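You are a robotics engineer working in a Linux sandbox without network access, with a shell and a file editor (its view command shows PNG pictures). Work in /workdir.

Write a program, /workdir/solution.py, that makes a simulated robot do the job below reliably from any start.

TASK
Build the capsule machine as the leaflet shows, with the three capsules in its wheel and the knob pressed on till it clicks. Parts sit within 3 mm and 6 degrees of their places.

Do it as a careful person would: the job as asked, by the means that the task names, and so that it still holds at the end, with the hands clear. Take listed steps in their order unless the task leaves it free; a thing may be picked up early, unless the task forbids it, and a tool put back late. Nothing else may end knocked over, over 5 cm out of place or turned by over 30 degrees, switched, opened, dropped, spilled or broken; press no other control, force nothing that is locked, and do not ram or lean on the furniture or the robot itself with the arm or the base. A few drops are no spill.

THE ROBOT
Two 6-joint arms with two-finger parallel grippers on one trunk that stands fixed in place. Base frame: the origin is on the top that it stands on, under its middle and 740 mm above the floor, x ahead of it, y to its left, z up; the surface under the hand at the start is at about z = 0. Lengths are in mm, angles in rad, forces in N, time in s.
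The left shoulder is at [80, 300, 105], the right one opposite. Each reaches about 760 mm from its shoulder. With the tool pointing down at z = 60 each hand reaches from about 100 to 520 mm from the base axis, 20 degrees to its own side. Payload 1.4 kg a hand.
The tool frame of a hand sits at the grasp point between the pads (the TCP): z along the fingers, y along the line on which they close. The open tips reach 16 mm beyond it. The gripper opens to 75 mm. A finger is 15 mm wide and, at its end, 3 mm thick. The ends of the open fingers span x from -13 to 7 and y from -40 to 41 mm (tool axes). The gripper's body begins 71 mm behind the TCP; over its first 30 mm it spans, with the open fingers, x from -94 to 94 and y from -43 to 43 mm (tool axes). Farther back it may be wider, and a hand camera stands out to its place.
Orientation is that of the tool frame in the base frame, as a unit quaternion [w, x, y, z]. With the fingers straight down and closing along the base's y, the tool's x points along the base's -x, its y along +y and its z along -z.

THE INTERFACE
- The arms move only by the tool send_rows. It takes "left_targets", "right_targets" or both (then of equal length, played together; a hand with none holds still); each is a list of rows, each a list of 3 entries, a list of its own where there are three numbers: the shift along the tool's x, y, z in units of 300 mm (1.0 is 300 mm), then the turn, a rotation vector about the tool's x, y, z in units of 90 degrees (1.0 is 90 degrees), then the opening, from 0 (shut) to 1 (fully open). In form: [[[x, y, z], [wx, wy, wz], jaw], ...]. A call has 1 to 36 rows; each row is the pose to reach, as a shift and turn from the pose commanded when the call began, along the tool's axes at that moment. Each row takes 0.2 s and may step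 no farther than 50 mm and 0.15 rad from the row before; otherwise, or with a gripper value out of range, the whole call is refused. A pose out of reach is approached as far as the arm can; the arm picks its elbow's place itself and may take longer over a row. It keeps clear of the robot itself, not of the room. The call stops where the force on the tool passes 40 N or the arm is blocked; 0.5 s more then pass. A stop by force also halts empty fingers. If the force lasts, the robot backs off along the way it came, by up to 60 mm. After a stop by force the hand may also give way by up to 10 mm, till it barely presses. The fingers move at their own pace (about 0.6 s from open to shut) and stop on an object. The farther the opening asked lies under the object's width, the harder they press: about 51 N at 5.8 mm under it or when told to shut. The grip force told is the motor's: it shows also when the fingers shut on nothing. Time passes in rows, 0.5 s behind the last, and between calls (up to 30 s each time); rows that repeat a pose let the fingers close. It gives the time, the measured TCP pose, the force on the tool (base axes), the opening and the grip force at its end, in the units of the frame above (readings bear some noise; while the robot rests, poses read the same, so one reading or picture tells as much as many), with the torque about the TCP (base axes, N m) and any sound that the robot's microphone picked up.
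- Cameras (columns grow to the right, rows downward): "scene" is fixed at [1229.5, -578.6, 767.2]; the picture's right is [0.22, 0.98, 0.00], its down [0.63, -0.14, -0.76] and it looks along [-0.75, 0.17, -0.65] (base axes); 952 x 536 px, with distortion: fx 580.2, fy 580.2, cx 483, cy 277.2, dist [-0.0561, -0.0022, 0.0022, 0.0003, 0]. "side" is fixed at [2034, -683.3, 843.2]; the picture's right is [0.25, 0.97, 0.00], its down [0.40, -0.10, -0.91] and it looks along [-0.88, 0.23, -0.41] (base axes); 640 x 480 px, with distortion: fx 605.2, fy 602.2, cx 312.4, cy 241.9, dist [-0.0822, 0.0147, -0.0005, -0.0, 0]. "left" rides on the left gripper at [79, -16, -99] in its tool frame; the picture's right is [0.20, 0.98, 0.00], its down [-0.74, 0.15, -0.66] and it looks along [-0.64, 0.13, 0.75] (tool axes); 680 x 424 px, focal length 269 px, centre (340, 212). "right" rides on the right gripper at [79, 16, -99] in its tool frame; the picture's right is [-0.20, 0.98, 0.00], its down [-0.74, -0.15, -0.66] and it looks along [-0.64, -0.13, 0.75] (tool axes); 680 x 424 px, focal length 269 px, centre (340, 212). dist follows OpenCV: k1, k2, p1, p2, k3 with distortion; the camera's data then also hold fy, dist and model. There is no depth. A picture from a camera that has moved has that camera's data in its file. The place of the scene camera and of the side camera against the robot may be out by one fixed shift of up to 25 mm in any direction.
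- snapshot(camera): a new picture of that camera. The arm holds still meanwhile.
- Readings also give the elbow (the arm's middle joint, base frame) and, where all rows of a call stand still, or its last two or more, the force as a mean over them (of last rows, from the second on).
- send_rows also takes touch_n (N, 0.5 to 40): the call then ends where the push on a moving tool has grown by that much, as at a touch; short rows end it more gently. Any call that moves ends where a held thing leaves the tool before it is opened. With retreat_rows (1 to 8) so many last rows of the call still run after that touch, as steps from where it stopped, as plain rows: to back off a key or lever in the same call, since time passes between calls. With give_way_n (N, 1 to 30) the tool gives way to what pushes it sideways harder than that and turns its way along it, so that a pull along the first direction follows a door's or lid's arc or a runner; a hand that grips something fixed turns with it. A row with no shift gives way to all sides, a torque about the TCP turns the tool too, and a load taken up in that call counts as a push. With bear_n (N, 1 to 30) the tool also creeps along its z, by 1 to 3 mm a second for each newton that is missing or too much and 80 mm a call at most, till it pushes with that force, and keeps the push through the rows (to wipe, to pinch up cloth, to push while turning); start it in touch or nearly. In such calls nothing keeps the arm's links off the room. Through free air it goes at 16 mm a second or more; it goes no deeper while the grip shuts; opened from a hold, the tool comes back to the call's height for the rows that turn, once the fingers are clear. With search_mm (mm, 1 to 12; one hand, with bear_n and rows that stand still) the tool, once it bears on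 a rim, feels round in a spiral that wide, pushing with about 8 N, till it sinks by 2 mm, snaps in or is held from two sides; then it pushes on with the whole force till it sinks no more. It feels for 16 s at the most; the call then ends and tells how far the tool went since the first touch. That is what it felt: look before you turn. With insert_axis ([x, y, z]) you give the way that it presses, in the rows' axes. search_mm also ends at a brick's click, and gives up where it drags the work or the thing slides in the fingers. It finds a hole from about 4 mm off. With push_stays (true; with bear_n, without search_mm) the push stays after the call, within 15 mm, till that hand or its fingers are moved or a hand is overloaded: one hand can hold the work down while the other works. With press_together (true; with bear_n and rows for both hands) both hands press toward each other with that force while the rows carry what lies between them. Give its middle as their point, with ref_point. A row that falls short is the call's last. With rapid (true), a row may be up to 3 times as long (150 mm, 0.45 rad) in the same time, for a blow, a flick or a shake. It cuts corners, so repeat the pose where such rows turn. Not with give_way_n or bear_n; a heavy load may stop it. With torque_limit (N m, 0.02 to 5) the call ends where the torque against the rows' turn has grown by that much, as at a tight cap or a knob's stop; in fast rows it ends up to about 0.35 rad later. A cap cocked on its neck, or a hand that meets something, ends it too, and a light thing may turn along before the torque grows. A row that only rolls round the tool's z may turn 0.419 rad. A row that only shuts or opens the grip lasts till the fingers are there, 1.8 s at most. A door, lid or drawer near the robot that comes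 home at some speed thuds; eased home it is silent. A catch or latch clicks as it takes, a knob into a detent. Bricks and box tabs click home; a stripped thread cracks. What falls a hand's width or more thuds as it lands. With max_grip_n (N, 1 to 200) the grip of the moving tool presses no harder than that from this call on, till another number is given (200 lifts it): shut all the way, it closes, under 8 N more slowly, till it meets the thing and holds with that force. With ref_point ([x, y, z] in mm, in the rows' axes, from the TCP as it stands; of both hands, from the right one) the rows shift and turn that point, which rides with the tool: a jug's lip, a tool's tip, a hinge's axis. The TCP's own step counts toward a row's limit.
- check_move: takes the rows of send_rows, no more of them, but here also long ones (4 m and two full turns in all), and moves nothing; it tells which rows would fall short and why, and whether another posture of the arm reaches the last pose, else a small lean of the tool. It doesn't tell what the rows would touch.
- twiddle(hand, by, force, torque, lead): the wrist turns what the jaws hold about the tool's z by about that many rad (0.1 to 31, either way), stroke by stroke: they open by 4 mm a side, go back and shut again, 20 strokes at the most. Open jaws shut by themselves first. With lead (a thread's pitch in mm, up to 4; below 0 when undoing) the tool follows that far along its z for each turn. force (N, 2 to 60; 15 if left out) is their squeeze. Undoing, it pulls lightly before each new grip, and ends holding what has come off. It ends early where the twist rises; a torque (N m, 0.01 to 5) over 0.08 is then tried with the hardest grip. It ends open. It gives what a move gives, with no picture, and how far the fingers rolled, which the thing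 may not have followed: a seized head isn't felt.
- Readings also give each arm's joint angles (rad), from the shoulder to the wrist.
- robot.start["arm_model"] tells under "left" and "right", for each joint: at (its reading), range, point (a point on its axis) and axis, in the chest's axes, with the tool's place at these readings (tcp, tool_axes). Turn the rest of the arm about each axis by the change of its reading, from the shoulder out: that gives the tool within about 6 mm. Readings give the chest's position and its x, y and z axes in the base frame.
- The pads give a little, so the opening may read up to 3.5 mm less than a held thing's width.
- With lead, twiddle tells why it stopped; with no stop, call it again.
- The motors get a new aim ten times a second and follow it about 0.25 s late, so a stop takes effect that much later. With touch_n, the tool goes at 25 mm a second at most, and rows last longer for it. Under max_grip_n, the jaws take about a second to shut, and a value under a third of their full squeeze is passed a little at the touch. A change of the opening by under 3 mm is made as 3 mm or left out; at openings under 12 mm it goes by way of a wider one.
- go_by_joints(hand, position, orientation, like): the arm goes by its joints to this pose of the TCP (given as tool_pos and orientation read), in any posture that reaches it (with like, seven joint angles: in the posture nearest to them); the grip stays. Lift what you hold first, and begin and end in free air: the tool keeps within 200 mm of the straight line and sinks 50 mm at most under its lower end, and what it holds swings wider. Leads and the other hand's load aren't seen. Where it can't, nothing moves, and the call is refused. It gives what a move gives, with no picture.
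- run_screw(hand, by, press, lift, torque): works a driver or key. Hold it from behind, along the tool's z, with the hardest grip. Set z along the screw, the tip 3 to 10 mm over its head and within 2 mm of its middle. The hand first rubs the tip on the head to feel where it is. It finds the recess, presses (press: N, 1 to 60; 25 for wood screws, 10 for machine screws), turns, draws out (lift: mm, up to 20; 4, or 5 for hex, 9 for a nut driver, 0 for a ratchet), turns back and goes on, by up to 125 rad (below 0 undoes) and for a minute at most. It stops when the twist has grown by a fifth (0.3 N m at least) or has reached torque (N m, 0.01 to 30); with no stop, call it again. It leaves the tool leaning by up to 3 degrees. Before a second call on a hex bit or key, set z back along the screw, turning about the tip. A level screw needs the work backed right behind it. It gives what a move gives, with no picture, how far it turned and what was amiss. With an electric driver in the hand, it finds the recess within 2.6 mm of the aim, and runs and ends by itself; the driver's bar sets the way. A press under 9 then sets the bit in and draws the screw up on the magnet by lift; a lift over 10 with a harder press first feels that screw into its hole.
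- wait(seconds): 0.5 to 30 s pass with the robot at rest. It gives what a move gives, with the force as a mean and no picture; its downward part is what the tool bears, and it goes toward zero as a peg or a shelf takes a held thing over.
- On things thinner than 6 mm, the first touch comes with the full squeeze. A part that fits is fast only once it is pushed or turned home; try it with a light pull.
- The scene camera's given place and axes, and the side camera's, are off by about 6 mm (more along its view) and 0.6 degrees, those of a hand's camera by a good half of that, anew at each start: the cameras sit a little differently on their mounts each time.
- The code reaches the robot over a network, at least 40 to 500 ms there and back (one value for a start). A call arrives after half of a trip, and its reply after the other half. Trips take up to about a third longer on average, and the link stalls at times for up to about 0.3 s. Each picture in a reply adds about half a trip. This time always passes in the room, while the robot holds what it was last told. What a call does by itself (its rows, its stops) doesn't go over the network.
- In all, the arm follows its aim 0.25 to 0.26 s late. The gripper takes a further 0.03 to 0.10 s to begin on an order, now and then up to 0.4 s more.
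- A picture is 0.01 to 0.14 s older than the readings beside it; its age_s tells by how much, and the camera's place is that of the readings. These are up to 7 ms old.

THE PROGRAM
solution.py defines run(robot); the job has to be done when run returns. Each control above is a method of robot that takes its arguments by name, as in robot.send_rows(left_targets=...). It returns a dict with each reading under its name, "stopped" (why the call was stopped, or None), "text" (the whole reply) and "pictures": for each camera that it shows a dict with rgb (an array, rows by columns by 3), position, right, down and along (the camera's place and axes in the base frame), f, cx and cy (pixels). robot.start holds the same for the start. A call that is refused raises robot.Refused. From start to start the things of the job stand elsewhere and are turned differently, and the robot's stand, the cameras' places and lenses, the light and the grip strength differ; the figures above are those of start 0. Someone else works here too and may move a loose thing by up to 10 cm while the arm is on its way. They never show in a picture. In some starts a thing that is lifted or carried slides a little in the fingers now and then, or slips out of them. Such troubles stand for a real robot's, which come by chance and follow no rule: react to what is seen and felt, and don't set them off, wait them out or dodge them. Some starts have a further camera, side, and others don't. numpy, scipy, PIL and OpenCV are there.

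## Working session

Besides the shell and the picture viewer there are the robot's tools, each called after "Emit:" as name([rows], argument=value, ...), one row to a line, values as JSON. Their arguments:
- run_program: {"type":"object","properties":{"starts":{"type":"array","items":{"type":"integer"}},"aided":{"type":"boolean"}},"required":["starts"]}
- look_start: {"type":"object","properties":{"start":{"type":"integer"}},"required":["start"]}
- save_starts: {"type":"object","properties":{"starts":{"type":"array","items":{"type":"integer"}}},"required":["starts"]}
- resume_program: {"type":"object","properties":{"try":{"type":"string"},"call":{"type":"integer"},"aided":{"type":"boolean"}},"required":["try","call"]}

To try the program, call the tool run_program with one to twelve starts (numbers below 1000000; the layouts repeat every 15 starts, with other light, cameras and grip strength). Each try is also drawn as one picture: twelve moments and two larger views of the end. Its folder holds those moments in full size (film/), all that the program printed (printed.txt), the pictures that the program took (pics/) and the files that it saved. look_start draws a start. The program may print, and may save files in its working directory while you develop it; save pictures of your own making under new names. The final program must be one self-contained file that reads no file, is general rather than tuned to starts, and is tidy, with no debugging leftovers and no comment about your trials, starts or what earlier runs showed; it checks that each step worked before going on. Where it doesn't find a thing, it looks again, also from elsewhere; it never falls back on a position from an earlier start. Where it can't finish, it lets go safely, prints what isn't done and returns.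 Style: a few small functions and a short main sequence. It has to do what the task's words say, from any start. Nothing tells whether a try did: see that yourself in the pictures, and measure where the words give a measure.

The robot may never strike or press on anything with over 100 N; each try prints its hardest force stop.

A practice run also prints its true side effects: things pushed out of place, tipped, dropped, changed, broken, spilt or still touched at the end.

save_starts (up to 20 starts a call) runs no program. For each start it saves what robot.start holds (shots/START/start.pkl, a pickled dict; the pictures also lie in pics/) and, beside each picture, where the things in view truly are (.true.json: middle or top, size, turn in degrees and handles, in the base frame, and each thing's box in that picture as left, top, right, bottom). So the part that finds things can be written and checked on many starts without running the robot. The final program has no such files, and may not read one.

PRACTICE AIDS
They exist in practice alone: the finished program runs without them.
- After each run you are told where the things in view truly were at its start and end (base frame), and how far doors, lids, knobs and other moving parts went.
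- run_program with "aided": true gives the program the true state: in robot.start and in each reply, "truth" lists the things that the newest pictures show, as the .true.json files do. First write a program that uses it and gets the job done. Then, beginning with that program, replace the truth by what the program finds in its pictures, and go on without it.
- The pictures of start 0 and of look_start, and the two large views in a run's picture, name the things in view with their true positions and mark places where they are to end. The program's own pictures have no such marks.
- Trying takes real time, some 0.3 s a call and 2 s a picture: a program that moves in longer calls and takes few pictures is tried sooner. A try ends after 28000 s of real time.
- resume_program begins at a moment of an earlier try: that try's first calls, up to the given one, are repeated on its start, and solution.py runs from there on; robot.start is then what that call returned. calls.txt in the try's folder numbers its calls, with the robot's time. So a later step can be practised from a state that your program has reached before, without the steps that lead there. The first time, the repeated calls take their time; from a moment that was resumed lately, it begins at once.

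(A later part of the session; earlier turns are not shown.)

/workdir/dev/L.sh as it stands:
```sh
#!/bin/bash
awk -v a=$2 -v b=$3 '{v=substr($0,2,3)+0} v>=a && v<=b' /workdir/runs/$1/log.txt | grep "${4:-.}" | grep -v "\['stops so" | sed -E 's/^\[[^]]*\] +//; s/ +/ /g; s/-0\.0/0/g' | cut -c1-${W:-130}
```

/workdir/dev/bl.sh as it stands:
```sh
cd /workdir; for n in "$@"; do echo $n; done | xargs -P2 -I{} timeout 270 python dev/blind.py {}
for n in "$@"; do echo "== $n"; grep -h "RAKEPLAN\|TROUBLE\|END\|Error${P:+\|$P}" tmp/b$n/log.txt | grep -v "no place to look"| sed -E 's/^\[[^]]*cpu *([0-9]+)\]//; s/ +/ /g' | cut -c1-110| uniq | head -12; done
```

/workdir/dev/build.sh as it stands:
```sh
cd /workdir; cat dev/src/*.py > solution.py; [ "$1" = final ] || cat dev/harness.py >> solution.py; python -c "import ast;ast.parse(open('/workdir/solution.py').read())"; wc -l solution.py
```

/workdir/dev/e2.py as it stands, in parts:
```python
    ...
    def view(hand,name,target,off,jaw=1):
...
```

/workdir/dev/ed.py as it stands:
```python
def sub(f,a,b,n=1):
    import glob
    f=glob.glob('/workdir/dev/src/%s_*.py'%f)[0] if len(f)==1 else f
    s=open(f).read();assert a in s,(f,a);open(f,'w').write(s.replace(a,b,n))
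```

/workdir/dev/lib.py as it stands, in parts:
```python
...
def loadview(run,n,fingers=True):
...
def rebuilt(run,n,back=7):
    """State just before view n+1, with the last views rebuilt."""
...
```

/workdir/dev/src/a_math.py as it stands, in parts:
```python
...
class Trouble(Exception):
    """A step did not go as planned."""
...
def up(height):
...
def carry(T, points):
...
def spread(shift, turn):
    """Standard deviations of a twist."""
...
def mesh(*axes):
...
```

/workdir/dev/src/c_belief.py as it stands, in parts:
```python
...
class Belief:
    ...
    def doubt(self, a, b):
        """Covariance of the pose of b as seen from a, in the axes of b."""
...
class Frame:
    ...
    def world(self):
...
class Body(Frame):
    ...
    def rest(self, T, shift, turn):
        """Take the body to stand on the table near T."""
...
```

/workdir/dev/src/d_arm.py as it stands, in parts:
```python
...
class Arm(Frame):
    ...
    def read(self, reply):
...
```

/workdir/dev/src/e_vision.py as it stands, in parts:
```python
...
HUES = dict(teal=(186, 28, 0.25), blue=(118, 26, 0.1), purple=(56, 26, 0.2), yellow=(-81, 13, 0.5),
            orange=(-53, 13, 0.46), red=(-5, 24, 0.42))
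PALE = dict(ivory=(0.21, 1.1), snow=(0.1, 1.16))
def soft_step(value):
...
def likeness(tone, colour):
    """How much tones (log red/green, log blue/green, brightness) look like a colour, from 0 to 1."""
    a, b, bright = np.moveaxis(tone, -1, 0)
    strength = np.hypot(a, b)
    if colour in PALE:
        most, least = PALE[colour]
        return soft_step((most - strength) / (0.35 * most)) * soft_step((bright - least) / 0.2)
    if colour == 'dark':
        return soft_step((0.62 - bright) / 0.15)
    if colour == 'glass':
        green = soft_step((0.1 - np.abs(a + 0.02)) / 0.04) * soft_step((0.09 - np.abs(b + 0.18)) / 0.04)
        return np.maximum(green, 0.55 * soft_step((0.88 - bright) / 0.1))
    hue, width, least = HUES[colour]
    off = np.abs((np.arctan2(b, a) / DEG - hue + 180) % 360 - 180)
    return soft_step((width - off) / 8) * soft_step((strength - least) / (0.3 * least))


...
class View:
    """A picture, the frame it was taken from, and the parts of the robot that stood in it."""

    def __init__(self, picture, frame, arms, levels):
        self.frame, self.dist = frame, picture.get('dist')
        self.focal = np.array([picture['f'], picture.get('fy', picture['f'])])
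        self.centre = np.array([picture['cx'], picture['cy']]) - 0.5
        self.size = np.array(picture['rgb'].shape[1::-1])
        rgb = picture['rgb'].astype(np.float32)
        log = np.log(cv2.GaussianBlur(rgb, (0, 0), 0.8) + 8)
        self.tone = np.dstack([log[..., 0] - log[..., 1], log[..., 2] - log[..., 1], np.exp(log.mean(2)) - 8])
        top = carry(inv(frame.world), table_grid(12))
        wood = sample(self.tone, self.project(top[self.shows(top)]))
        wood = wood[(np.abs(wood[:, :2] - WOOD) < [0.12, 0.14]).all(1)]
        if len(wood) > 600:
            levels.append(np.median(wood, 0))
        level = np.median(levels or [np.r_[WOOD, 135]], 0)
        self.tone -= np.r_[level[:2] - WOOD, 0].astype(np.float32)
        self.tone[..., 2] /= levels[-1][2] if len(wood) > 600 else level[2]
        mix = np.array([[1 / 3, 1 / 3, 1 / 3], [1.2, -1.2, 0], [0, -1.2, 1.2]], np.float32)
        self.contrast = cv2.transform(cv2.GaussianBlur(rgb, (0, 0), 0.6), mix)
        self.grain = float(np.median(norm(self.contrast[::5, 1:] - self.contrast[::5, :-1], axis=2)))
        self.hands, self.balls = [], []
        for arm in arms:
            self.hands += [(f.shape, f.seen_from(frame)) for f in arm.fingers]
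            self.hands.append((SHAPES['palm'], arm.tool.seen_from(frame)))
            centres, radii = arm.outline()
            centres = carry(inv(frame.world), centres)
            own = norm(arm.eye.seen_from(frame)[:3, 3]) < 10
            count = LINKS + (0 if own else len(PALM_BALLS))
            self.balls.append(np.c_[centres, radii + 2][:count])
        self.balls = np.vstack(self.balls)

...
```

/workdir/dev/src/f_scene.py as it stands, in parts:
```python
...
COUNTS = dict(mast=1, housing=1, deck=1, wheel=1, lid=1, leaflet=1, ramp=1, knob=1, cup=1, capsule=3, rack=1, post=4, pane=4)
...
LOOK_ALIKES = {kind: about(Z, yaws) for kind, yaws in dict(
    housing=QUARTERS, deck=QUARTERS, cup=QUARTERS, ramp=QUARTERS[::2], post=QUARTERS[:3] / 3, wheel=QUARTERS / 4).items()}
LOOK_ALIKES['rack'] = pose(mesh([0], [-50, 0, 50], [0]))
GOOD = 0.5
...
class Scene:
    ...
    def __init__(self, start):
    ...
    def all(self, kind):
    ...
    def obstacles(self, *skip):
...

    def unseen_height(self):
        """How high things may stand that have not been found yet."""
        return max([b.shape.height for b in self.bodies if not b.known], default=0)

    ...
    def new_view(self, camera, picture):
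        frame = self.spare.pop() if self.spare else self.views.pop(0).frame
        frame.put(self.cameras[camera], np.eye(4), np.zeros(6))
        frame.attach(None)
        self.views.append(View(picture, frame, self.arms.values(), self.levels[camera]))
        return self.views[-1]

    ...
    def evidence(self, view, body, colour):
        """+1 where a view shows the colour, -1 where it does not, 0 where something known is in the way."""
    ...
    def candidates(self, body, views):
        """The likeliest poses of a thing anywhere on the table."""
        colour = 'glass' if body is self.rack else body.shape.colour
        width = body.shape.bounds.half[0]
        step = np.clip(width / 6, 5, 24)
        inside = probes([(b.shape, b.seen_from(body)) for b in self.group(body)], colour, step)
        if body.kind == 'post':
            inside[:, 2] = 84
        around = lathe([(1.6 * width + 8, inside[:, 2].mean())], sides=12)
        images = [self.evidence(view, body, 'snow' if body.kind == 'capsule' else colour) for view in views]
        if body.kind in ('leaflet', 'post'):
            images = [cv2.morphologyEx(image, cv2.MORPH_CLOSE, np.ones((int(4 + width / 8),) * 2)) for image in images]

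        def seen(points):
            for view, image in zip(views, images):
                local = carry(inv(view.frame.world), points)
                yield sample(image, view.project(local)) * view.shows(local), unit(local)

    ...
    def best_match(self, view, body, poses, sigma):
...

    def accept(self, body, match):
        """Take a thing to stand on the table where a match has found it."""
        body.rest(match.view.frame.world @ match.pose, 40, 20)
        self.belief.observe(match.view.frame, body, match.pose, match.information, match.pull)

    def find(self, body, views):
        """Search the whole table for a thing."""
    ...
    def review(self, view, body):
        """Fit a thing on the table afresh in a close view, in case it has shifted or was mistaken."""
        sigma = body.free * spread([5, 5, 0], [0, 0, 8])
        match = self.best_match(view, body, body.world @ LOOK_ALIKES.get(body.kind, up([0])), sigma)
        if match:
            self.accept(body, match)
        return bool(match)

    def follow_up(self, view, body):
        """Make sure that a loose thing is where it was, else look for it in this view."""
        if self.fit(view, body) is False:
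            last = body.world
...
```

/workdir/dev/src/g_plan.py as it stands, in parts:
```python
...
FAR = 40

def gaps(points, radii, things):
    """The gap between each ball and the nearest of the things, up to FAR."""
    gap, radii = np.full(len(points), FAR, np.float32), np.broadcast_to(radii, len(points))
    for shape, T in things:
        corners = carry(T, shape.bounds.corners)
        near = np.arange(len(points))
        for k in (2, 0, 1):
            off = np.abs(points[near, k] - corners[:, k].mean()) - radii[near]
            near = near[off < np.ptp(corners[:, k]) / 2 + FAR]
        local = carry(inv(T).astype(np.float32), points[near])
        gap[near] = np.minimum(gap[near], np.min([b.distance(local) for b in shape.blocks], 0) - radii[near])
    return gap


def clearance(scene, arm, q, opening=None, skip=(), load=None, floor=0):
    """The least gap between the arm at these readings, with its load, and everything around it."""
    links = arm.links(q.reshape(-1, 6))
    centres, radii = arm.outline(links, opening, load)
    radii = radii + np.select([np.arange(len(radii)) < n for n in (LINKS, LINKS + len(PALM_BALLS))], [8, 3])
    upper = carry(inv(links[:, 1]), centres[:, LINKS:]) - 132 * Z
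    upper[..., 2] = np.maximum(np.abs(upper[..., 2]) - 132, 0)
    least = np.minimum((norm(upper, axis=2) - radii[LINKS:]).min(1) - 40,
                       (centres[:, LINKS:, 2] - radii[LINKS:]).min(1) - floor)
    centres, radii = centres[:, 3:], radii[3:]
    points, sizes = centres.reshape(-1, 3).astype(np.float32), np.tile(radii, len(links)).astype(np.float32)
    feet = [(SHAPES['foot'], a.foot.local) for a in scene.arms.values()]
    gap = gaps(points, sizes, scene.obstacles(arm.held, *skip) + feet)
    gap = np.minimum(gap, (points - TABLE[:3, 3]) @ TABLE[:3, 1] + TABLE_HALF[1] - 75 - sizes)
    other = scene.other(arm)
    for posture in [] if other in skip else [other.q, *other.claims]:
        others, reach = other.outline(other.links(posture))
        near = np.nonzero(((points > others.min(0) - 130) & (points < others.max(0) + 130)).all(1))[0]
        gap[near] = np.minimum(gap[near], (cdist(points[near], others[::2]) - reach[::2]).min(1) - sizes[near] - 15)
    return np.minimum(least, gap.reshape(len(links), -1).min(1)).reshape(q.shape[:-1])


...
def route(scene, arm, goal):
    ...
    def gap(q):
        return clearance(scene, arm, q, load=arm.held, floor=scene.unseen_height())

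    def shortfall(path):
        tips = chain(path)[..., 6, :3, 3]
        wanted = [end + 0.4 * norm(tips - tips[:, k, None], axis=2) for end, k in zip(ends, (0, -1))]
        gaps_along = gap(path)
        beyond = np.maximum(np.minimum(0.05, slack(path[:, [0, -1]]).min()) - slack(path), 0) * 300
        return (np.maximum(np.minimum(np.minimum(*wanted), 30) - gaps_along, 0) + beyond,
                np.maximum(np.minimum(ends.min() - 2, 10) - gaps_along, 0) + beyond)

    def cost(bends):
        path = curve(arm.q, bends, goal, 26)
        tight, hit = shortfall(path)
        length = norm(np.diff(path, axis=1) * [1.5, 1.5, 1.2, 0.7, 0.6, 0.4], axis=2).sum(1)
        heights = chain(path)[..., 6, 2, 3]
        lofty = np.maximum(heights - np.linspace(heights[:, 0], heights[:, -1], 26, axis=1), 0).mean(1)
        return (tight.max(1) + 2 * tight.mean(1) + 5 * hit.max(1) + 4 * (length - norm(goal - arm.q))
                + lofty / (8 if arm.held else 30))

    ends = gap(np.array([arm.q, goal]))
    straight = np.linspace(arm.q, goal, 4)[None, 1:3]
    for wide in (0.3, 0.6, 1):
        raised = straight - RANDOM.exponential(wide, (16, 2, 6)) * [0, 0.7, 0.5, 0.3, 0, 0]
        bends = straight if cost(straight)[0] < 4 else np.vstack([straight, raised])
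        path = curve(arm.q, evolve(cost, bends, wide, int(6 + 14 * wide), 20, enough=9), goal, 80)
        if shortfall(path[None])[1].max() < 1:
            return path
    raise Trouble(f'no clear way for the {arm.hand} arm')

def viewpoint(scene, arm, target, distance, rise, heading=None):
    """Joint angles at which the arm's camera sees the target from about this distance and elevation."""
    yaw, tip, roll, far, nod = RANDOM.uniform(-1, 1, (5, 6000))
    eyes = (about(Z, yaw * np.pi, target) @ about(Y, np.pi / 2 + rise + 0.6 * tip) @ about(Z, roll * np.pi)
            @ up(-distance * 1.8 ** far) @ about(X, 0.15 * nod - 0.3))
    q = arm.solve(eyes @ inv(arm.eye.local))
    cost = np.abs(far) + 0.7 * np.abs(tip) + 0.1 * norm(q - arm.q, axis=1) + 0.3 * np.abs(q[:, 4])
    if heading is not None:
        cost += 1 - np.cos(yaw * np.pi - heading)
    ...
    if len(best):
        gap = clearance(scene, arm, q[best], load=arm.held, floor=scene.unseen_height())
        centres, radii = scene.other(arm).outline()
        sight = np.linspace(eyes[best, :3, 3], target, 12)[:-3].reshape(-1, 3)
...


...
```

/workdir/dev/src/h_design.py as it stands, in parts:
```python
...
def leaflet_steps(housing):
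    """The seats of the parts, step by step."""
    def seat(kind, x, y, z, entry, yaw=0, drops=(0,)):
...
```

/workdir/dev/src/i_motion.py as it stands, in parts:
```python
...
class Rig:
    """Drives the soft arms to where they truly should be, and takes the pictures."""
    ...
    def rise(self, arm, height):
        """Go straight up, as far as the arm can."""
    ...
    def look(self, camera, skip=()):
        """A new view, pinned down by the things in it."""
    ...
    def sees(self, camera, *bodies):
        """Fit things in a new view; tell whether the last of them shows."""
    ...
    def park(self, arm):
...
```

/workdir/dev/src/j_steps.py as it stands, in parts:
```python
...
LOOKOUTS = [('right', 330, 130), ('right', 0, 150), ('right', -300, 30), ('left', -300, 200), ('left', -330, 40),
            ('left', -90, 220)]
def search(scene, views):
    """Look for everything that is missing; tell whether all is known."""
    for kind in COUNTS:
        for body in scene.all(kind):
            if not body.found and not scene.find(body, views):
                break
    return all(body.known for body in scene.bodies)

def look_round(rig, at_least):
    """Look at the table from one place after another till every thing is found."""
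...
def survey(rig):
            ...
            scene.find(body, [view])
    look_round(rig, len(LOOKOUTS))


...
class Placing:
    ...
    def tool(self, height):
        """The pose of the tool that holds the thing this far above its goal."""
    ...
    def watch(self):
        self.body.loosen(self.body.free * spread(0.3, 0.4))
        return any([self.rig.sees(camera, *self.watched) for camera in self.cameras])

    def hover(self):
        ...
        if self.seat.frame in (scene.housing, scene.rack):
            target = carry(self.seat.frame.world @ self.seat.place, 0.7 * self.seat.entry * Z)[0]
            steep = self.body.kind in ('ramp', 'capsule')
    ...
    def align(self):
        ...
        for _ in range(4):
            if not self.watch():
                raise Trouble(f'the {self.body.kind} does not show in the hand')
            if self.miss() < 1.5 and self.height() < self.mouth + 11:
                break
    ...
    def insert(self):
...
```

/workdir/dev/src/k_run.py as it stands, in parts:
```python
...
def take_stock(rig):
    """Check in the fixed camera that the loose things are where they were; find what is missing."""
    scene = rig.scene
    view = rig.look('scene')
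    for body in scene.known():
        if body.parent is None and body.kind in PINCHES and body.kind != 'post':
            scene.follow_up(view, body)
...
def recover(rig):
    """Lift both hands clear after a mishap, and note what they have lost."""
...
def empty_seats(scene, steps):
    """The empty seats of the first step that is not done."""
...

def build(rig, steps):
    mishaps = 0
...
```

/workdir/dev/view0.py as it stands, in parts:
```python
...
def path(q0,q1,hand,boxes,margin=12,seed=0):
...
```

View /workdir/tmp/a.png

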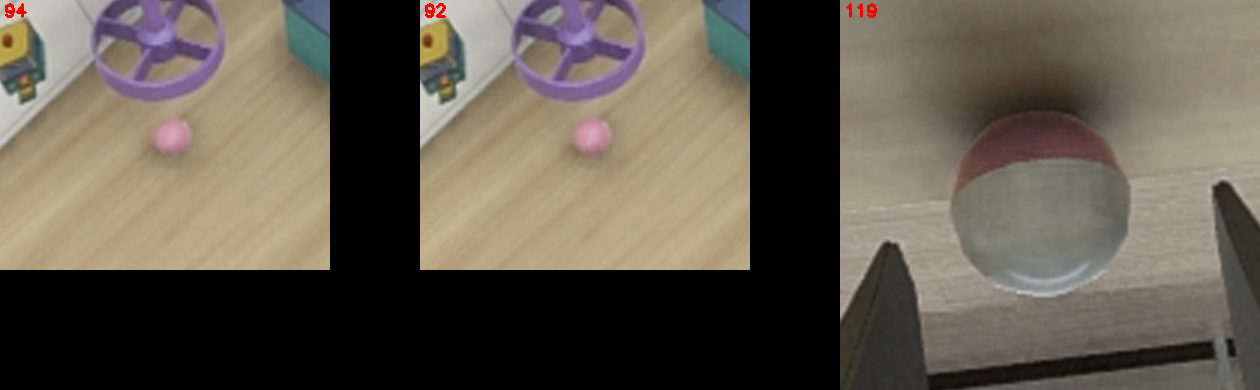

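```bash
cd /workdir && python - <<'E'
import sys; sys.path.insert(0,'dev')
from ed import sub
# margins that grow with the doubt
sub('g',"def gaps(points, radii, things):","def gaps(points, radii, things, far=FAR):")
sub('g','''"""The gap between each ball and the nearest of the things, up to FAR."""''','''"""The gap between each ball and the nearest of the things, up to `far`."""''')
sub('g',"np.full(len(points), FAR, np.float32)","np.full(len(points), far, np.float32)")
sub('g',"np.ptp(corners[:, k]) / 2 + FAR]","np.ptp(corners[:, k]) / 2 + far]")
sub('g',"skip=(), load=None, floor=0):","skip=(), load=None, floor=0, far=FAR):")
sub('g',"scene.obstacles(arm.held, *skip) + feet)","scene.obstacles(arm.held, *skip) + feet, far)")
sub('g',"""        return clearance(scene, arm, q, load=arm.held, floor=scene.unseen_height())
""","""        return clearance(scene, arm, q, load=arm.held, floor=scene.unseen_height(), far=32 + doubt)
""")
sub('g',"""        wanted = [end + 0.4 * norm(tips - tips[:, k, None], axis=2) for end, k in zip(ends, (0, -1))]
""","""        away = norm(tips - np.moveaxis(tips[:, [0, -1], None], 1, 0), axis=3)
        wanted = np.minimum((ends[:, None, None] + 0.4 * away).min(0), 30 + doubt)
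        needed = min(ends.min() - 2, 10) + np.minimum(0.15 * away.min(0), doubt)
""")
sub('g',"""        return (np.maximum(np.minimum(np.minimum(*wanted), 30) - gaps_along, 0) + beyond,
                np.maximum(np.minimum(ends.min() - 2, 10) - gaps_along, 0) + beyond)
""","""        return np.maximum(wanted - gaps_along, 0) + beyond, np.maximum(needed - gaps_along, 0) + beyond
""")
sub('g',"    ends = gap(np.array([arm.q, goal]))\n","    doubt = scene.doubt(arm)\n    ends = gap(np.array([arm.q, goal]))\n")
sub('g',"""        gap = clearance(scene, arm, q[best], load=arm.held, floor=scene.unseen_height())
""","""        doubt = scene.doubt(arm)
        gap = clearance(scene, arm, q[best], load=arm.held, floor=scene.unseen_height(), far=FAR + doubt) - doubt
""")
sub('f',"""    def unseen_height(self):""","""    def doubt(self, arm):
        \"\"\"How far a hand may be from where it is thought to be among the things.\"\"\"
        return 1.5 * np.sqrt(np.trace(self.belief.doubt(self.housing, arm.tool)[:3, :3]))

    def unseen_height(self):""")
# capsules
sub('e',"red=(-5, 24, 0.42))","red=(-5, 24, 0.42), pink=(10, 28, 0.17))")
sub('e',"""    if colour == 'dark':""","""    if colour == 'white':
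        return np.maximum(likeness(tone, 'snow'), likeness(tone, 'pink') * soft_step((bright - 0.75) / 0.2))
    if colour == 'dark':""")
sub('f',"self.evidence(view, body, 'snow' if body.kind == 'capsule' else colour)","self.evidence(view, body, colour)")
sub('e',"self.frame, self.dist = frame, picture.get('dist')","self.camera, self.frame, self.dist = camera, frame, picture.get('dist')")
sub('e',"def __init__(self, picture, frame, arms, levels):","def __init__(self, camera, picture, frame, arms, levels):")
sub('f',"View(picture, frame,","View(camera, picture, frame,")
sub('j',"""    for kind in COUNTS:
        for body in scene.all(kind):
            if not body.found and not scene.find(body, views):
                break
""","""    fixed = [view for view in views if view.camera == 'scene']
    for kind in COUNTS:
        for body in scene.all(kind):
            if not (body.found or scene.find(body, views)
                    or kind not in ('post', 'pane') and len(views) > 1 and scene.find(body, fixed)):
                break
""")
sub('j',"""    scene = rig.scene
    views = [rig.look('scene')]
    for k, (hand, x, y) in enumerate(LOOKOUTS * 3):
""","""    scene, views = rig.scene, []
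    for k, (hand, x, y) in enumerate(LOOKOUTS * 3):
        if k % len(LOOKOUTS) == 0:
            views.append(rig.look('scene'))
""")
sub('j',"""    look_round(rig, len(LOOKOUTS))
""","""    for arm in scene.arms.values():
        rig.rise(arm, 300 - arm.tool.world[2, 3])
    look_round(rig, len(LOOKOUTS))
""")
sub('f','''        """Fit a thing on the table afresh in a close view, in case it has shifted or was mistaken."""
        sigma = body.free * spread([5, 5, 0], [0, 0, 8])
        match = self.best_match(view, body, body.world @ LOOK_ALIKES.get(body.kind, up([0])), sigma)
        if match:
            self.accept(body, match)
        return bool(match)
''','''        """Fit a thing on the table afresh in a close view, in case it has shifted or was mistaken."""
        last, sigma = body.world, body.free * spread([5, 5, 0], [0, 0, 8])
        same = self.best_match(view, body, [last], sigma)
        other = self.best_match(view, body, last @ LOOK_ALIKES.get(body.kind, up([0]))[1:], sigma)
        match = other if other and (not same or other.score > same.score + 0.03) else same
        body.rest(last, 3, 3)
        if match:
            self.accept(body, match, 10, 6)
        return bool(match)
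''')
sub('f',"def accept(self, body, match):","def accept(self, body, match, shift=40, turn=20):")
sub('f',"match.view.frame.world @ match.pose, 40, 20)","match.view.frame.world @ match.pose, shift, turn)")
sub('f',"mesh([0], [-50, 0, 50], [0])","mesh([0], [0, -50, 50], [0])")
# placing
sub('j',"""        return any([self.rig.sees(camera, *self.watched) for camera in self.cameras])
""","""        for camera in self.cameras:
            self.rig.sees(camera, *self.watched)
""")
sub('j',"""            if not self.watch():
                raise Trouble(f'the {self.body.kind} does not show in the hand')
""","""            self.watch()
""")
sub('j',"target = carry(self.seat.frame.world @ self.seat.place, 0.7 * self.seat.entry * Z)[0]","target = carry(self.seat.frame.world @ self.goal, 0.7 * self.mouth * Z)[0]")
s=open('dev/src/k_run.py').read()
s=s[:s.index('def build')]+'''def persevere(rig, task, *arguments):
    """Do a task, and begin it again after each mishap."""
    for _ in range(5):
        with contextlib.suppress(Trouble):
            return task(rig, *arguments)
        with contextlib.suppress(Trouble):
            recover(rig)
    return task(rig, *arguments)


def build(rig, steps):
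    for _ in range(60):
        if empty_seats(rig.scene, steps):
            persevere(rig, advance, steps)


def run(robot):
    rig = Rig(robot)
    persevere(rig, survey)
    build(rig, leaflet_steps(rig.scene.housing))
    for arm in rig.scene.arms.values():
        rig.park(arm)
'''
open('dev/src/k_run.py','w').write(s)
E
cat > tmp/k.py <<'E'
exec(open('/workdir/dev/show.py').read().split("if __name__")[0])
for run,n in(('021_start13',8),('021_start1',95),('021_start1',97)):
    sc=rebuilt(run,n,7 if n==8 else n-94);print(search(sc,sc.views),[(b.known,b.world[:2,3].round()) for b in sc.all('capsule')],[sc.doubt(a) for a in sc.arms.values()])
for n in (2,3,4,5,8): sc=loadview('021_start13',n)[0];print(n,[sc.doubt(a).round() for a in sc.arms.values()])
for n in (120,123,130): sc=loadview('021_start4',n)[0];print(n,[sc.doubt(a).round() for a in sc.arms.values()])
E
python tmp/k.py; bash dev/L.sh 021_start4 87 93 'move\|fit.*\(wheel\|caps\)'
```

```text
True [(True, array([ 684., -467.])), (True, array([ 821., -468.])), (True, array([ 791., -560.]))] [np.float64(5.902054572984298), np.float64(13.341721332644813)]
False [(True, array([ 700., -505.])), (False, array([ 544., -188.])), (True, array([ 754., -470.]))] [np.float64(3.5332359691062587), np.float64(7.259406542388304)]
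True [(True, array([ 700., -505.])), (True, array([ 456., -507.])), (True, array([ 754., -470.]))] [np.float64(4.757483062728018), np.float64(4.136122023889285)]
2 [np.float64(41.0), np.float64(45.0)]
3 [np.float64(51.0), np.float64(46.0)]
4 [np.float64(14.0), np.float64(42.0)]
5 [np.float64(18.0), np.float64(40.0)]
8 [np.float64(11.0), np.float64(18.0)]
120 [np.float64(4.0), np.float64(6.0)]
123 [np.float64(1.0), np.float64(5.0)]
130 [np.float64(1.0), np.float64(1.0)]
fit v87 capsule1 None q0.00 n10 s0.0 | 0 0 0.0 0.0 0.0 0.0
fit v87 wheel True q0.68 n357 s1.1 | 0.6 -0.2 1.0 -0.1 0.0 0.1
move r 4 to [ 725. -384. 140.] miss [ 0.5 -1.4 1.6] [-0.1 -0. -0.3 0.4 0.1 -0.2] F [-2. 0. 0.] open 14.6
move r 4 to [ 725. -384. 138.] miss [ 0.6 0.9 -0.4] [ 0.1 0.1 -0.1 -0.1 0. -0.1] F [-0. 0. 0.] open 14.6
move r 2 to [ 725. -384. 137.] miss [ 0.4 0.7 -1.3] [ 0. 0.3 -0.2 -0.1 -0.2 -0.1] F [-1. 0. 0.] open 14.6
move r 2 to [ 725. -384. 137.] miss [-0.1 -0.7 -2.8] [-0.1 0.2 -0.1 0.3 0. 0.2] F [ 5. -2. -1.] open 14.6
move r 3 to [ 725. -384. 137.] miss [-0.7 0.8 -4.8] [0.1 0.1 0.5 0.1 0.1 0.4] F [ 4. -1. -0.] open 14.6
move r 5 to [ 725. -384. 127.] miss [-1.9 0.4 -1.2] [-0.1 -0.3 0.7 -0.1 -0.2 0. ] F [-0. 1. 0.] open 14.6
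move r 12 to [ 725. -384. 113.] miss [-1.4 -0.2 3.3] [-0. -0.7 0.4 0.7 0. -0.3] F [1. 0. 1.] open 14.6
move r 4 to [ 725. -384. 113.] miss [0.3 0.6 7.6] [ 0.1 -0.6 -0.1 0.1 0. -0.1] F [-6. 2. 0.] open 14.6
move r 8 to [ 725. -384. 113.] miss [ -0.6 -0.4 -10.1] [-0. 0.7 0.4 -0. 0.1 0.1] F [-0. -0. 1.] open 14.6
fit v88 capsule1 None q0.00 n11 s0.0 | 0.0 0.0 0.0 0 0 0
fit v88 wheel True q0.63 n140 s0.7 | -0.2 0.0 0 -0.1 0.1 0
fit v89 capsule1 True q0.79 n22 s0.7 | -0.1 0 -0.1 0 0.0 0.0
fit v89 wheel True q0.73 n345 s1.5 | 1.9 -0.3 1.3 -0.1 -0.1 0.2
move r 245 to [ 502. -487. 114.] miss [ 1.4 1.2 -4.2] [ 0.2 0.9 -0.2 -0.4 -0.3 0. ] F [ 3. -2. -2.] open 14.6
move r 80 to [ 503. -486. 190.] miss [ 2.1 0.7 -1.8] [ 0.2 0.6 -0.6 0.6 -0.2 -0. ] F [ 0. 0. -2.] open 14.6
fit v90 capsule1 None q0.00 n0 s0.0 | 0.0 0.0 0 0.0 0 0
fit v91 capsule1 None q0.80 n15 s1.1 | 6.0 5.8 0 0.0 0.0 0.1
fit v92 capsule0 True q0.86 n21 s0.2 | 0 0 0 0 0.0 0
fit v92 capsule2 False q0.25 n23 s0.8 | 0.0 0.0 0.0 0.0 0 0.0
move r 123 to [ 491. -377. 132.] miss [-0.9 -3.1 0.5] [-0.5 0.1 0.1 -0.6 -0.2 0.3] F [0. 0. 2.] open 14.6
```

```bash
cd /workdir && bash dev/build.sh && N=1 bash dev/bl.sh 0 5 && rm -f runs/021_start1/v1[2-9]?.pkl runs/021_start1/v2??.pkl; du -sh runs; df -h /workdir | tail -1
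```

```text
1928 solution.py
== 0
 END ['deck', 'wheel', 'lid', 'ramp', 'knob', 'capsule', 'capsule', 'capsule', 'post', 'post', 'post', 'post',
== 5
 END ['deck', 'wheel', 'lid', 'ramp', 'knob', 'capsule', 'capsule', 'capsule', 'post', 'post', 'post', 'post',
2.9G	runs
/dev/vda        252G  5.3G   76G   7% /
```

Emit:
run_program(starts=[30,31,34,37,42,43,44], aided=true)

```text
start 30: the program ran to its end; ended at 2461 s after 1651 calls; force stops 0; side effects: none; picture: runs/022_start30/film.png
truly, at the start (base frame, mm): machine housing middle [387.0, -268.0, 54.0], turned 128.0 degrees; capsule ramp middle [225.0, 69.0, 20.0], turned 54.0 degrees; catch cup middle [462.0, -70.0, 14.0], turned 179.0 degrees; deck plate middle [480.0, -472.0, 14.0], turned 147.0 degrees; dosing wheel middle [656.0, -582.0, 59.0], turned -69.0 degrees; prize capsule middle [792.0, -395.0, 15.0], turned -92.0 degrees; prize capsule middle [710.0, -485.0, 15.0], turned -36.0 degrees; prize capsule middle [793.0, -553.0, 15.0], turned 169.0 degrees; grooved post middle [133.0, -150.0, 47.0], turned 100.0 degrees; window pane middle [337.0, -57.0, 52.0], turned 134.0 degrees; grooved post middle [141.0, 37.0, 47.0], turned 122.0 degrees; window pane middle [301.0, -92.0, 52.0], turned 134.0 degrees; grooved post middle [62.0, -103.0, 47.0], turned 127.0 degrees; window pane middle [266.0, -127.0, 52.0], turned 134.0 degrees; grooved post middle [216.0, -16.0, 47.0], turned 140.0 degrees; window pane middle [230.0, -161.0, 52.0], turned 134.0 degrees
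truly, at the end (base frame, mm): machine housing middle [387.0, -268.0, 54.0], turned 128.0 degrees; capsule ramp middle [399.0, -260.0, 30.0], turned 128.0 degrees; catch cup middle [448.0, -221.0, 20.0], turned 128.0 degrees; deck plate middle [364.0, -288.0, 86.0], turned 128.0 degrees; dosing wheel middle [364.0, -288.0, 139.0], turned 38.0 degrees; prize capsule middle [347.0, -260.0, 95.0], turned -132.0 degrees; prize capsule middle [344.0, -311.0, 96.0], turned 35.0 degrees; prize capsule middle [386.0, -310.0, 95.0], turned -84.0 degrees; grooved post middle [376.0, -191.0, 127.0], turned 128.0 degrees; window pane middle [475.0, -294.0, 60.0], turned 127.0 degrees; grooved post middle [353.0, -382.0, 127.0], turned -49.0 degrees; window pane middle [418.0, -244.0, 122.0], turned 128.0 degrees; grooved post middle [269.0, -276.0, 127.0], turned 35.0 degrees; window pane middle [311.0, -330.0, 122.0], turned 129.0 degrees; grooved post middle [460.0, -298.0, 127.0], turned 128.0 degrees; window pane middle [230.0, -161.0, 52.0], turned 134.0 degrees

start 31: the program ran to its end; ended at 1405 s after 1058 calls; force stops 1, the hardest at 41 N; side effects: caps wheel is still touched; caps pane is still touched; picture: runs/022_start31/film.png
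truly, at the start (base frame, mm): machine housing middle [354.0, -309.0, 54.0], turned -48.0 degrees; capsule ramp middle [519.0, -171.0, 20.0], turned 91.0 degrees; catch cup middle [354.0, -2.0, 14.0], turned -57.0 degrees; deck plate middle [491.0, -435.0, 14.0], turned 137.0 degrees; dosing wheel middle [617.0, -591.0, 59.0], turned 167.0 degrees; prize capsule middle [705.0, -500.0, 15.0], turned -63.0 degrees; prize capsule middle [775.0, -555.0, 15.0], turned -97.0 degrees; prize capsule middle [759.0, -465.0, 15.0], turned 114.0 degrees; grooved post middle [239.0, 66.0, 47.0], turned 145.0 degrees; window pane middle [259.0, -117.0, 52.0], turned 144.0 degrees; grooved post middle [134.0, 56.0, 47.0], turned 135.0 degrees; window pane middle [229.0, -157.0, 52.0], turned 144.0 degrees; grooved post middle [66.0, -135.0, 47.0], turned 117.0 degrees; window pane middle [199.0, -197.0, 52.0], turned 144.0 degrees; grooved post middle [-7.0, -126.0, 47.0], turned 132.0 degrees; window pane middle [169.0, -238.0, 52.0], turned 144.0 degrees
truly, at the end (base frame, mm): machine housing middle [354.0, -309.0, 54.0], turned -48.0 degrees; capsule ramp middle [344.0, -319.0, 30.0], turned -48.0 degrees; catch cup middle [298.0, -361.0, 20.0], turned -48.0 degrees; deck plate middle [377.0, -289.0, 86.0], turned -48.0 degrees; dosing wheel middle [318.0, -25.0, 74.0], turned -91.0 degrees; prize capsule middle [512.0, -558.0, 15.0], turned -82.0 degrees; prize capsule middle [465.0, -506.0, 15.0], turned -105.0 degrees; prize capsule middle [559.0, -474.0, 15.0], turned 91.0 degrees; grooved post middle [239.0, 66.0, 47.0], turned 145.0 degrees; window pane middle [248.0, -124.0, 51.0], turned 147.0 degrees; grooved post middle [134.0, 56.0, 47.0], turned 135.0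 degrees; window pane middle [226.0, -158.0, 51.0], turned 147.0 degrees; grooved post middle [66.0, -135.0, 47.0], turned 117.0 degrees; window pane middle [198.0, -200.0, 51.0], turned 147.0 degrees; grooved post middle [-7.0, -126.0, 47.0], turned 132.0 degrees; window pane middle [170.0, -241.0, 51.0], turned 147.0 degrees

start 34: the program ran to its end; ended at 2112 s after 1254 calls; force stops 0; side effects: none; picture: runs/022_start34/film.png
truly, at the start (base frame, mm): machine housing middle [405.0, -261.0, 54.0], turned 136.0 degrees; capsule ramp middle [377.0, -68.0, 20.0], turned -118.0 degrees; catch cup middle [522.0, -142.0, 14.0], turned -155.0 degrees; deck plate middle [488.0, -458.0, 14.0], turned -138.0 degrees; dosing wheel middle [593.0, -649.0, 59.0], turned -160.0 degrees; prize capsule middle [569.0, -191.0, 15.0], turned -135.0 degrees; prize capsule middle [664.0, -486.0, 15.0], turned -143.0 degrees; prize capsule middle [725.0, -429.0, 15.0], turned -152.0 degrees; grooved post middle [278.0, -46.0, 47.0], turned 95.0 degrees; window pane middle [264.0, -127.0, 52.0], turned 143.0 degrees; grooved post middle [96.0, 19.0, 47.0], turned 166.0 degrees; window pane middle [234.0, -166.0, 52.0], turned 143.0 degrees; grooved post middle [157.0, 0.0, 47.0], turned 152.0 degrees; window pane middle [204.0, -206.0, 52.0], turned 143.0 degrees; grooved post middle [110.0, -68.0, 47.0], turned 153.0 degrees; window pane middle [173.0, -246.0, 52.0], turned 143.0 degrees
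truly, at the end (base frame, mm): machine housing middle [405.0, -261.0, 54.0], turned 136.0 degrees; capsule ramp middle [415.0, -250.0, 30.0], turned 136.0 degrees; catch cup middle [458.0, -206.0, 20.0], turned 136.0 degrees; deck plate middle [384.0, -283.0, 86.0], turned 136.0 degrees; dosing wheel middle [385.0, -283.0, 139.0], turned -134.0 degrees; prize capsule middle [360.0, -306.0, 95.0], turned -61.0 degrees; prize capsule middle [363.0, -261.0, 95.0], turned -125.0 degrees; prize capsule middle [413.0, -308.0, 95.0], turned 6.0 degrees; grooved post middle [383.0, -187.0, 127.0], turned 136.0 degrees; window pane middle [431.0, -234.0, 122.0], turned 136.0 degrees; grooved post middle [385.0, -379.0, 127.0], turned 46.0 degrees; window pane middle [433.0, -331.0, 122.0], turned -134.0 degrees; grooved post middle [288.0, -284.0, 127.0], turned 135.0 degrees; window pane middle [336.0, -235.0, 122.0], turned -134.0 degrees; grooved post middle [480.0, -281.0, 127.0], turned 47.0 degrees; window pane middle [176.0, -243.0, 51.0], turned 143.0 degrees

start 37: the program ran to its end; ended at 2443 s after 2119 calls; force stops 0; side effects: caps pane is still touched; picture: runs/022_start37/film.png
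truly, at the start (base frame, mm): machine housing middle [383.0, -247.0, 54.0], turned 141.0 degrees; capsule ramp middle [446.0, -63.0, 20.0], turned -118.0 degrees; catch cup middle [524.0, -126.0, 14.0], turned -110.0 degrees; deck plate middle [472.0, -432.0, 14.0], turned 134.0 degrees; dosing wheel middle [623.0, -526.0, 59.0], turned -54.0 degrees; prize capsule middle [688.0, -625.0, 15.0], turned -54.0 degrees; prize capsule middle [717.0, -428.0, 15.0], turned 116.0 degrees; prize capsule middle [772.0, -519.0, 15.0], turned 11.0 degrees; grooved post middle [233.0, 51.0, 47.0], turned 147.0 degrees; window pane middle [249.0, -101.0, 52.0], turned 139.0 degrees; grooved post middle [167.0, -3.0, 47.0], turned 108.0 degrees; window pane middle [216.0, -139.0, 52.0], turned 139.0 degrees; grooved post middle [74.0, -128.0, 47.0], turned 139.0 degrees; window pane middle [184.0, -176.0, 52.0], turned 139.0 degrees; grooved post middle [18.0, -174.0, 47.0], turned 176.0 degrees; window pane middle [151.0, -214.0, 52.0], turned 139.0 degrees
truly, at the end (base frame, mm): machine housing middle [316.0, -307.0, 54.0], turned 132.0 degrees; capsule ramp middle [326.0, -297.0, 30.0], turned 132.0 degrees; catch cup middle [373.0, -256.0, 20.0], turned 132.0 degrees; deck plate middle [293.0, -327.0, 86.0], turned 132.0 degrees; dosing wheel middle [293.0, -327.0, 139.0], turned 42.0 degrees; prize capsule middle [315.0, -351.0, 95.0], turned 53.0 degrees; prize capsule middle [268.0, -349.0, 95.0], turned 161.0 degrees; prize capsule middle [270.0, -301.0, 95.0], turned 29.0 degrees; grooved post middle [198.0, -322.0, 127.0], turned 132.0 degrees; window pane middle [340.0, -378.0, 122.0], turned -138.0 degrees; grooved post middle [289.0, -424.0, 127.0], turned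 42.0 degrees; window pane middle [344.0, -282.0, 122.0], turned 132.0 degrees; grooved post middle [299.0, -231.0, 127.0], turned 131.0 degrees; window pane middle [362.0, -300.0, 217.0], turned 130.0 degrees; grooved post middle [390.0, -333.0, 127.0], turned 42.0 degrees; window pane middle [151.0, -214.0, 52.0], turned 139.0 degrees
solution.py:1887: RuntimeWarning: invalid value encountered in arccos
  p=old(sc,bodies,seats);log('PLAN',_name(sc,p.body),p.arm.hand,'merit %.0f'%p.merit,'tilt %.0f'%(np.arccos(-p.grip[2,2])/DEG),'grip',p.grip[:3,3].round(),'to',getattr(p.seat.frame,'kind','table'),_v(twist(p.goal)));return p

start 42: the program ran to its end; ended at 1545 s after 731 calls; force stops 0; side effects: none; picture: runs/022_start42/film.png
truly, at the start (base frame, mm): machine housing middle [323.0, -308.0, 54.0], turned 129.0 degrees; capsule ramp middle [220.0, 100.0, 20.0], turned -164.0 degrees; catch cup middle [398.0, -154.0, 14.0], turned 37.0 degrees; deck plate middle [417.0, -496.0, 14.0], turned 130.0 degrees; dosing wheel middle [546.0, -610.0, 59.0], turned 43.0 degrees; prize capsule middle [656.0, -478.0, 15.0], turned -143.0 degrees; prize capsule middle [713.0, -536.0, 15.0], turned -133.0 degrees; prize capsule middle [684.0, -616.0, 15.0], turned -137.0 degrees; grooved post middle [293.0, -37.0, 47.0], turned 150.0 degrees; window pane middle [260.0, -95.0, 52.0], turned 135.0 degrees; grooved post middle [152.0, -33.0, 47.0], turned 151.0 degrees; window pane middle [225.0, -130.0, 52.0], turned 135.0 degrees; grooved post middle [55.0, -127.0, 47.0], turned 106.0 degrees; window pane middle [189.0, -165.0, 52.0], turned 135.0 degrees; grooved post middle [2.0, -102.0, 47.0], turned 104.0 degrees; window pane middle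 [153.0, -200.0, 52.0], turned 135.0 degrees
truly, at the end (base frame, mm): machine housing middle [323.0, -308.0, 54.0], turned 129.0 degrees; capsule ramp middle [333.0, -299.0, 30.0], turned 129.0 degrees; catch cup middle [383.0, -260.0, 20.0], turned 129.0 degrees; deck plate middle [299.0, -327.0, 86.0], turned 129.0 degrees; dosing wheel middle [299.0, -328.0, 139.0], turned 39.0 degrees; prize capsule middle [656.0, -478.0, 15.0], turned -143.0 degrees; prize capsule middle [328.0, -349.0, 95.0], turned -91.0 degrees; prize capsule middle [497.0, -519.0, 15.0], turned -120.0 degrees; grooved post middle [293.0, -37.0, 47.0], turned 150.0 degrees; window pane middle [260.0, -95.0, 52.0], turned 135.0 degrees; grooved post middle [152.0, -33.0, 47.0], turned 151.0 degrees; window pane middle [225.0, -130.0, 52.0], turned 135.0 degrees; grooved post middle [55.0, -127.0, 47.0], turned 106.0 degrees; window pane middle [189.0, -165.0, 52.0], turned 135.0 degrees; grooved post middle [2.0, -102.0, 47.0], turned 104.0 degrees; window pane middle [153.0, -200.0, 52.0], turned 135.0 degrees

start 43: the program ran to its end; ended at 1078 s after 714 calls; force stops 0; side effects: none; picture: runs/022_start43/film.png
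truly, at the start (base frame, mm): machine housing middle [419.0, -234.0, 54.0], turned 125.0 degrees; capsule ramp middle [202.0, -410.0, 20.0], turned -134.0 degrees; catch cup middle [315.0, 8.0, 14.0], turned 139.0 degrees; deck plate middle [485.0, -446.0, 14.0], turned 133.0 degrees; dosing wheel middle [564.0, -587.0, 59.0], turned 47.0 degrees; prize capsule middle [779.0, -565.0, 15.0], turned 96.0 degrees; prize capsule middle [673.0, -470.0, 15.0], turned 158.0 degrees; prize capsule middle [811.0, -473.0, 15.0], turned 124.0 degrees; grooved post middle [166.0, -4.0, 47.0], turned 126.0 degrees; window pane middle [257.0, -81.0, 52.0], turned 137.0 degrees; grooved post middle [230.0, 60.0, 47.0], turned 104.0 degrees; window pane middle [223.0, -118.0, 52.0], turned 137.0 degrees; grooved post middle [59.0, -81.0, 47.0], turned 143.0 degrees; window pane middle [188.0, -154.0, 52.0], turned 137.0 degrees; grooved post middle [87.0, 21.0, 47.0], turned 165.0 degrees; window pane middle [154.0, -190.0, 52.0], turned 137.0 degrees
truly, at the end (base frame, mm): machine housing middle [419.0, -234.0, 54.0], turned 125.0 degrees; capsule ramp middle [430.0, -225.0, 30.0], turned 125.0 degrees; catch cup middle [481.0, -190.0, 20.0], turned 125.0 degrees; deck plate middle [394.0, -251.0, 86.0], turned 125.0 degrees; dosing wheel middle [395.0, -252.0, 139.0], turned 35.0 degrees; prize capsule middle [367.0, -229.0, 95.0], turned 145.0 degrees; prize capsule middle [414.0, -279.0, 95.0], turned -180.0 degrees; prize capsule middle [498.0, -528.0, 15.0], turned 164.0 degrees; grooved post middle [166.0, -4.0, 47.0], turned 126.0 degrees; window pane middle [257.0, -81.0, 52.0], turned 137.0 degrees; grooved post middle [230.0, 60.0, 47.0], turned 104.0 degrees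; window pane middle [223.0, -118.0, 52.0], turned 137.0 degrees; grooved post middle [59.0, -81.0, 47.0], turned 143.0 degrees; window pane middle [188.0, -154.0, 52.0], turned 137.0 degrees; grooved post middle [87.0, 21.0, 47.0], turned 165.0 degrees; window pane middle [154.0, -190.0, 52.0], turned 137.0 degrees

start 44: the program ran to its end; ended at 2347 s after 1902 calls; force stops 0; side effects: none; picture: runs/022_start44/film.png
truly, at the start (base frame, mm): machine housing middle [375.0, -269.0, 54.0], turned 146.0 degrees; capsule ramp middle [446.0, -74.0, 20.0], turned 106.0 degrees; catch cup middle [317.0, 84.0, 14.0], turned 144.0 degrees; deck plate middle [489.0, -456.0, 14.0], turned 136.0 degrees; dosing wheel middle [644.0, -656.0, 59.0], turned 168.0 degrees; prize capsule middle [522.0, -604.0, 15.0], turned 159.0 degrees; prize capsule middle [594.0, -536.0, 15.0], turned -166.0 degrees; prize capsule middle [729.0, -578.0, 15.0], turned -93.0 degrees; grooved post middle [203.0, 12.0, 47.0], turned 140.0 degrees; window pane middle [290.0, -81.0, 52.0], turned 127.0 degrees; grooved post middle [162.0, -7.0, 47.0], turned 142.0 degrees; window pane middle [250.0, -111.0, 52.0], turned 127.0 degrees; grooved post middle [60.0, -170.0, 47.0], turned 130.0 degrees; window pane middle [210.0, -141.0, 52.0], turned 127.0 degrees; grooved post middle [65.0, -103.0, 47.0], turned 157.0 degrees; window pane middle [170.0, -171.0, 52.0], turned 127.0 degrees
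truly, at the end (base frame, mm): machine housing middle [378.0, -270.0, 54.0], turned 146.0 degrees; capsule ramp middle [386.0, -258.0, 30.0], turned 146.0 degrees; catch cup middle [421.0, -206.0, 20.0], turned 146.0 degrees; deck plate middle [361.0, -295.0, 86.0], turned 146.0 degrees; dosing wheel middle [360.0, -295.0, 139.0], turned -124.0 degrees; prize capsule middle [349.0, -327.0, 95.0], turned -125.0 degrees; prize capsule middle [333.0, -279.0, 95.0], turned -154.0 degrees; prize capsule middle [385.0, -324.0, 94.0], turned -56.0 degrees; grooved post middle [456.0, -277.0, 127.0], turned 56.0 degrees; window pane middle [290.0, -81.0, 52.0], turned 127.0 degrees; grooved post middle [343.0, -200.0, 127.0], turned 54.0 degrees; window pane middle [250.0, -111.0, 52.0], turned 127.0 degrees; grooved post middle [379.0, -389.0, 127.0], turned 56.0 degrees; window pane middle [417.0, -333.0, 122.0], turned 55.0 degrees; grooved post middle [267.0, -312.0, 127.0], turned -34.0 degrees; window pane middle [399.0, -238.0, 122.0], turned -34.0 degrees
```

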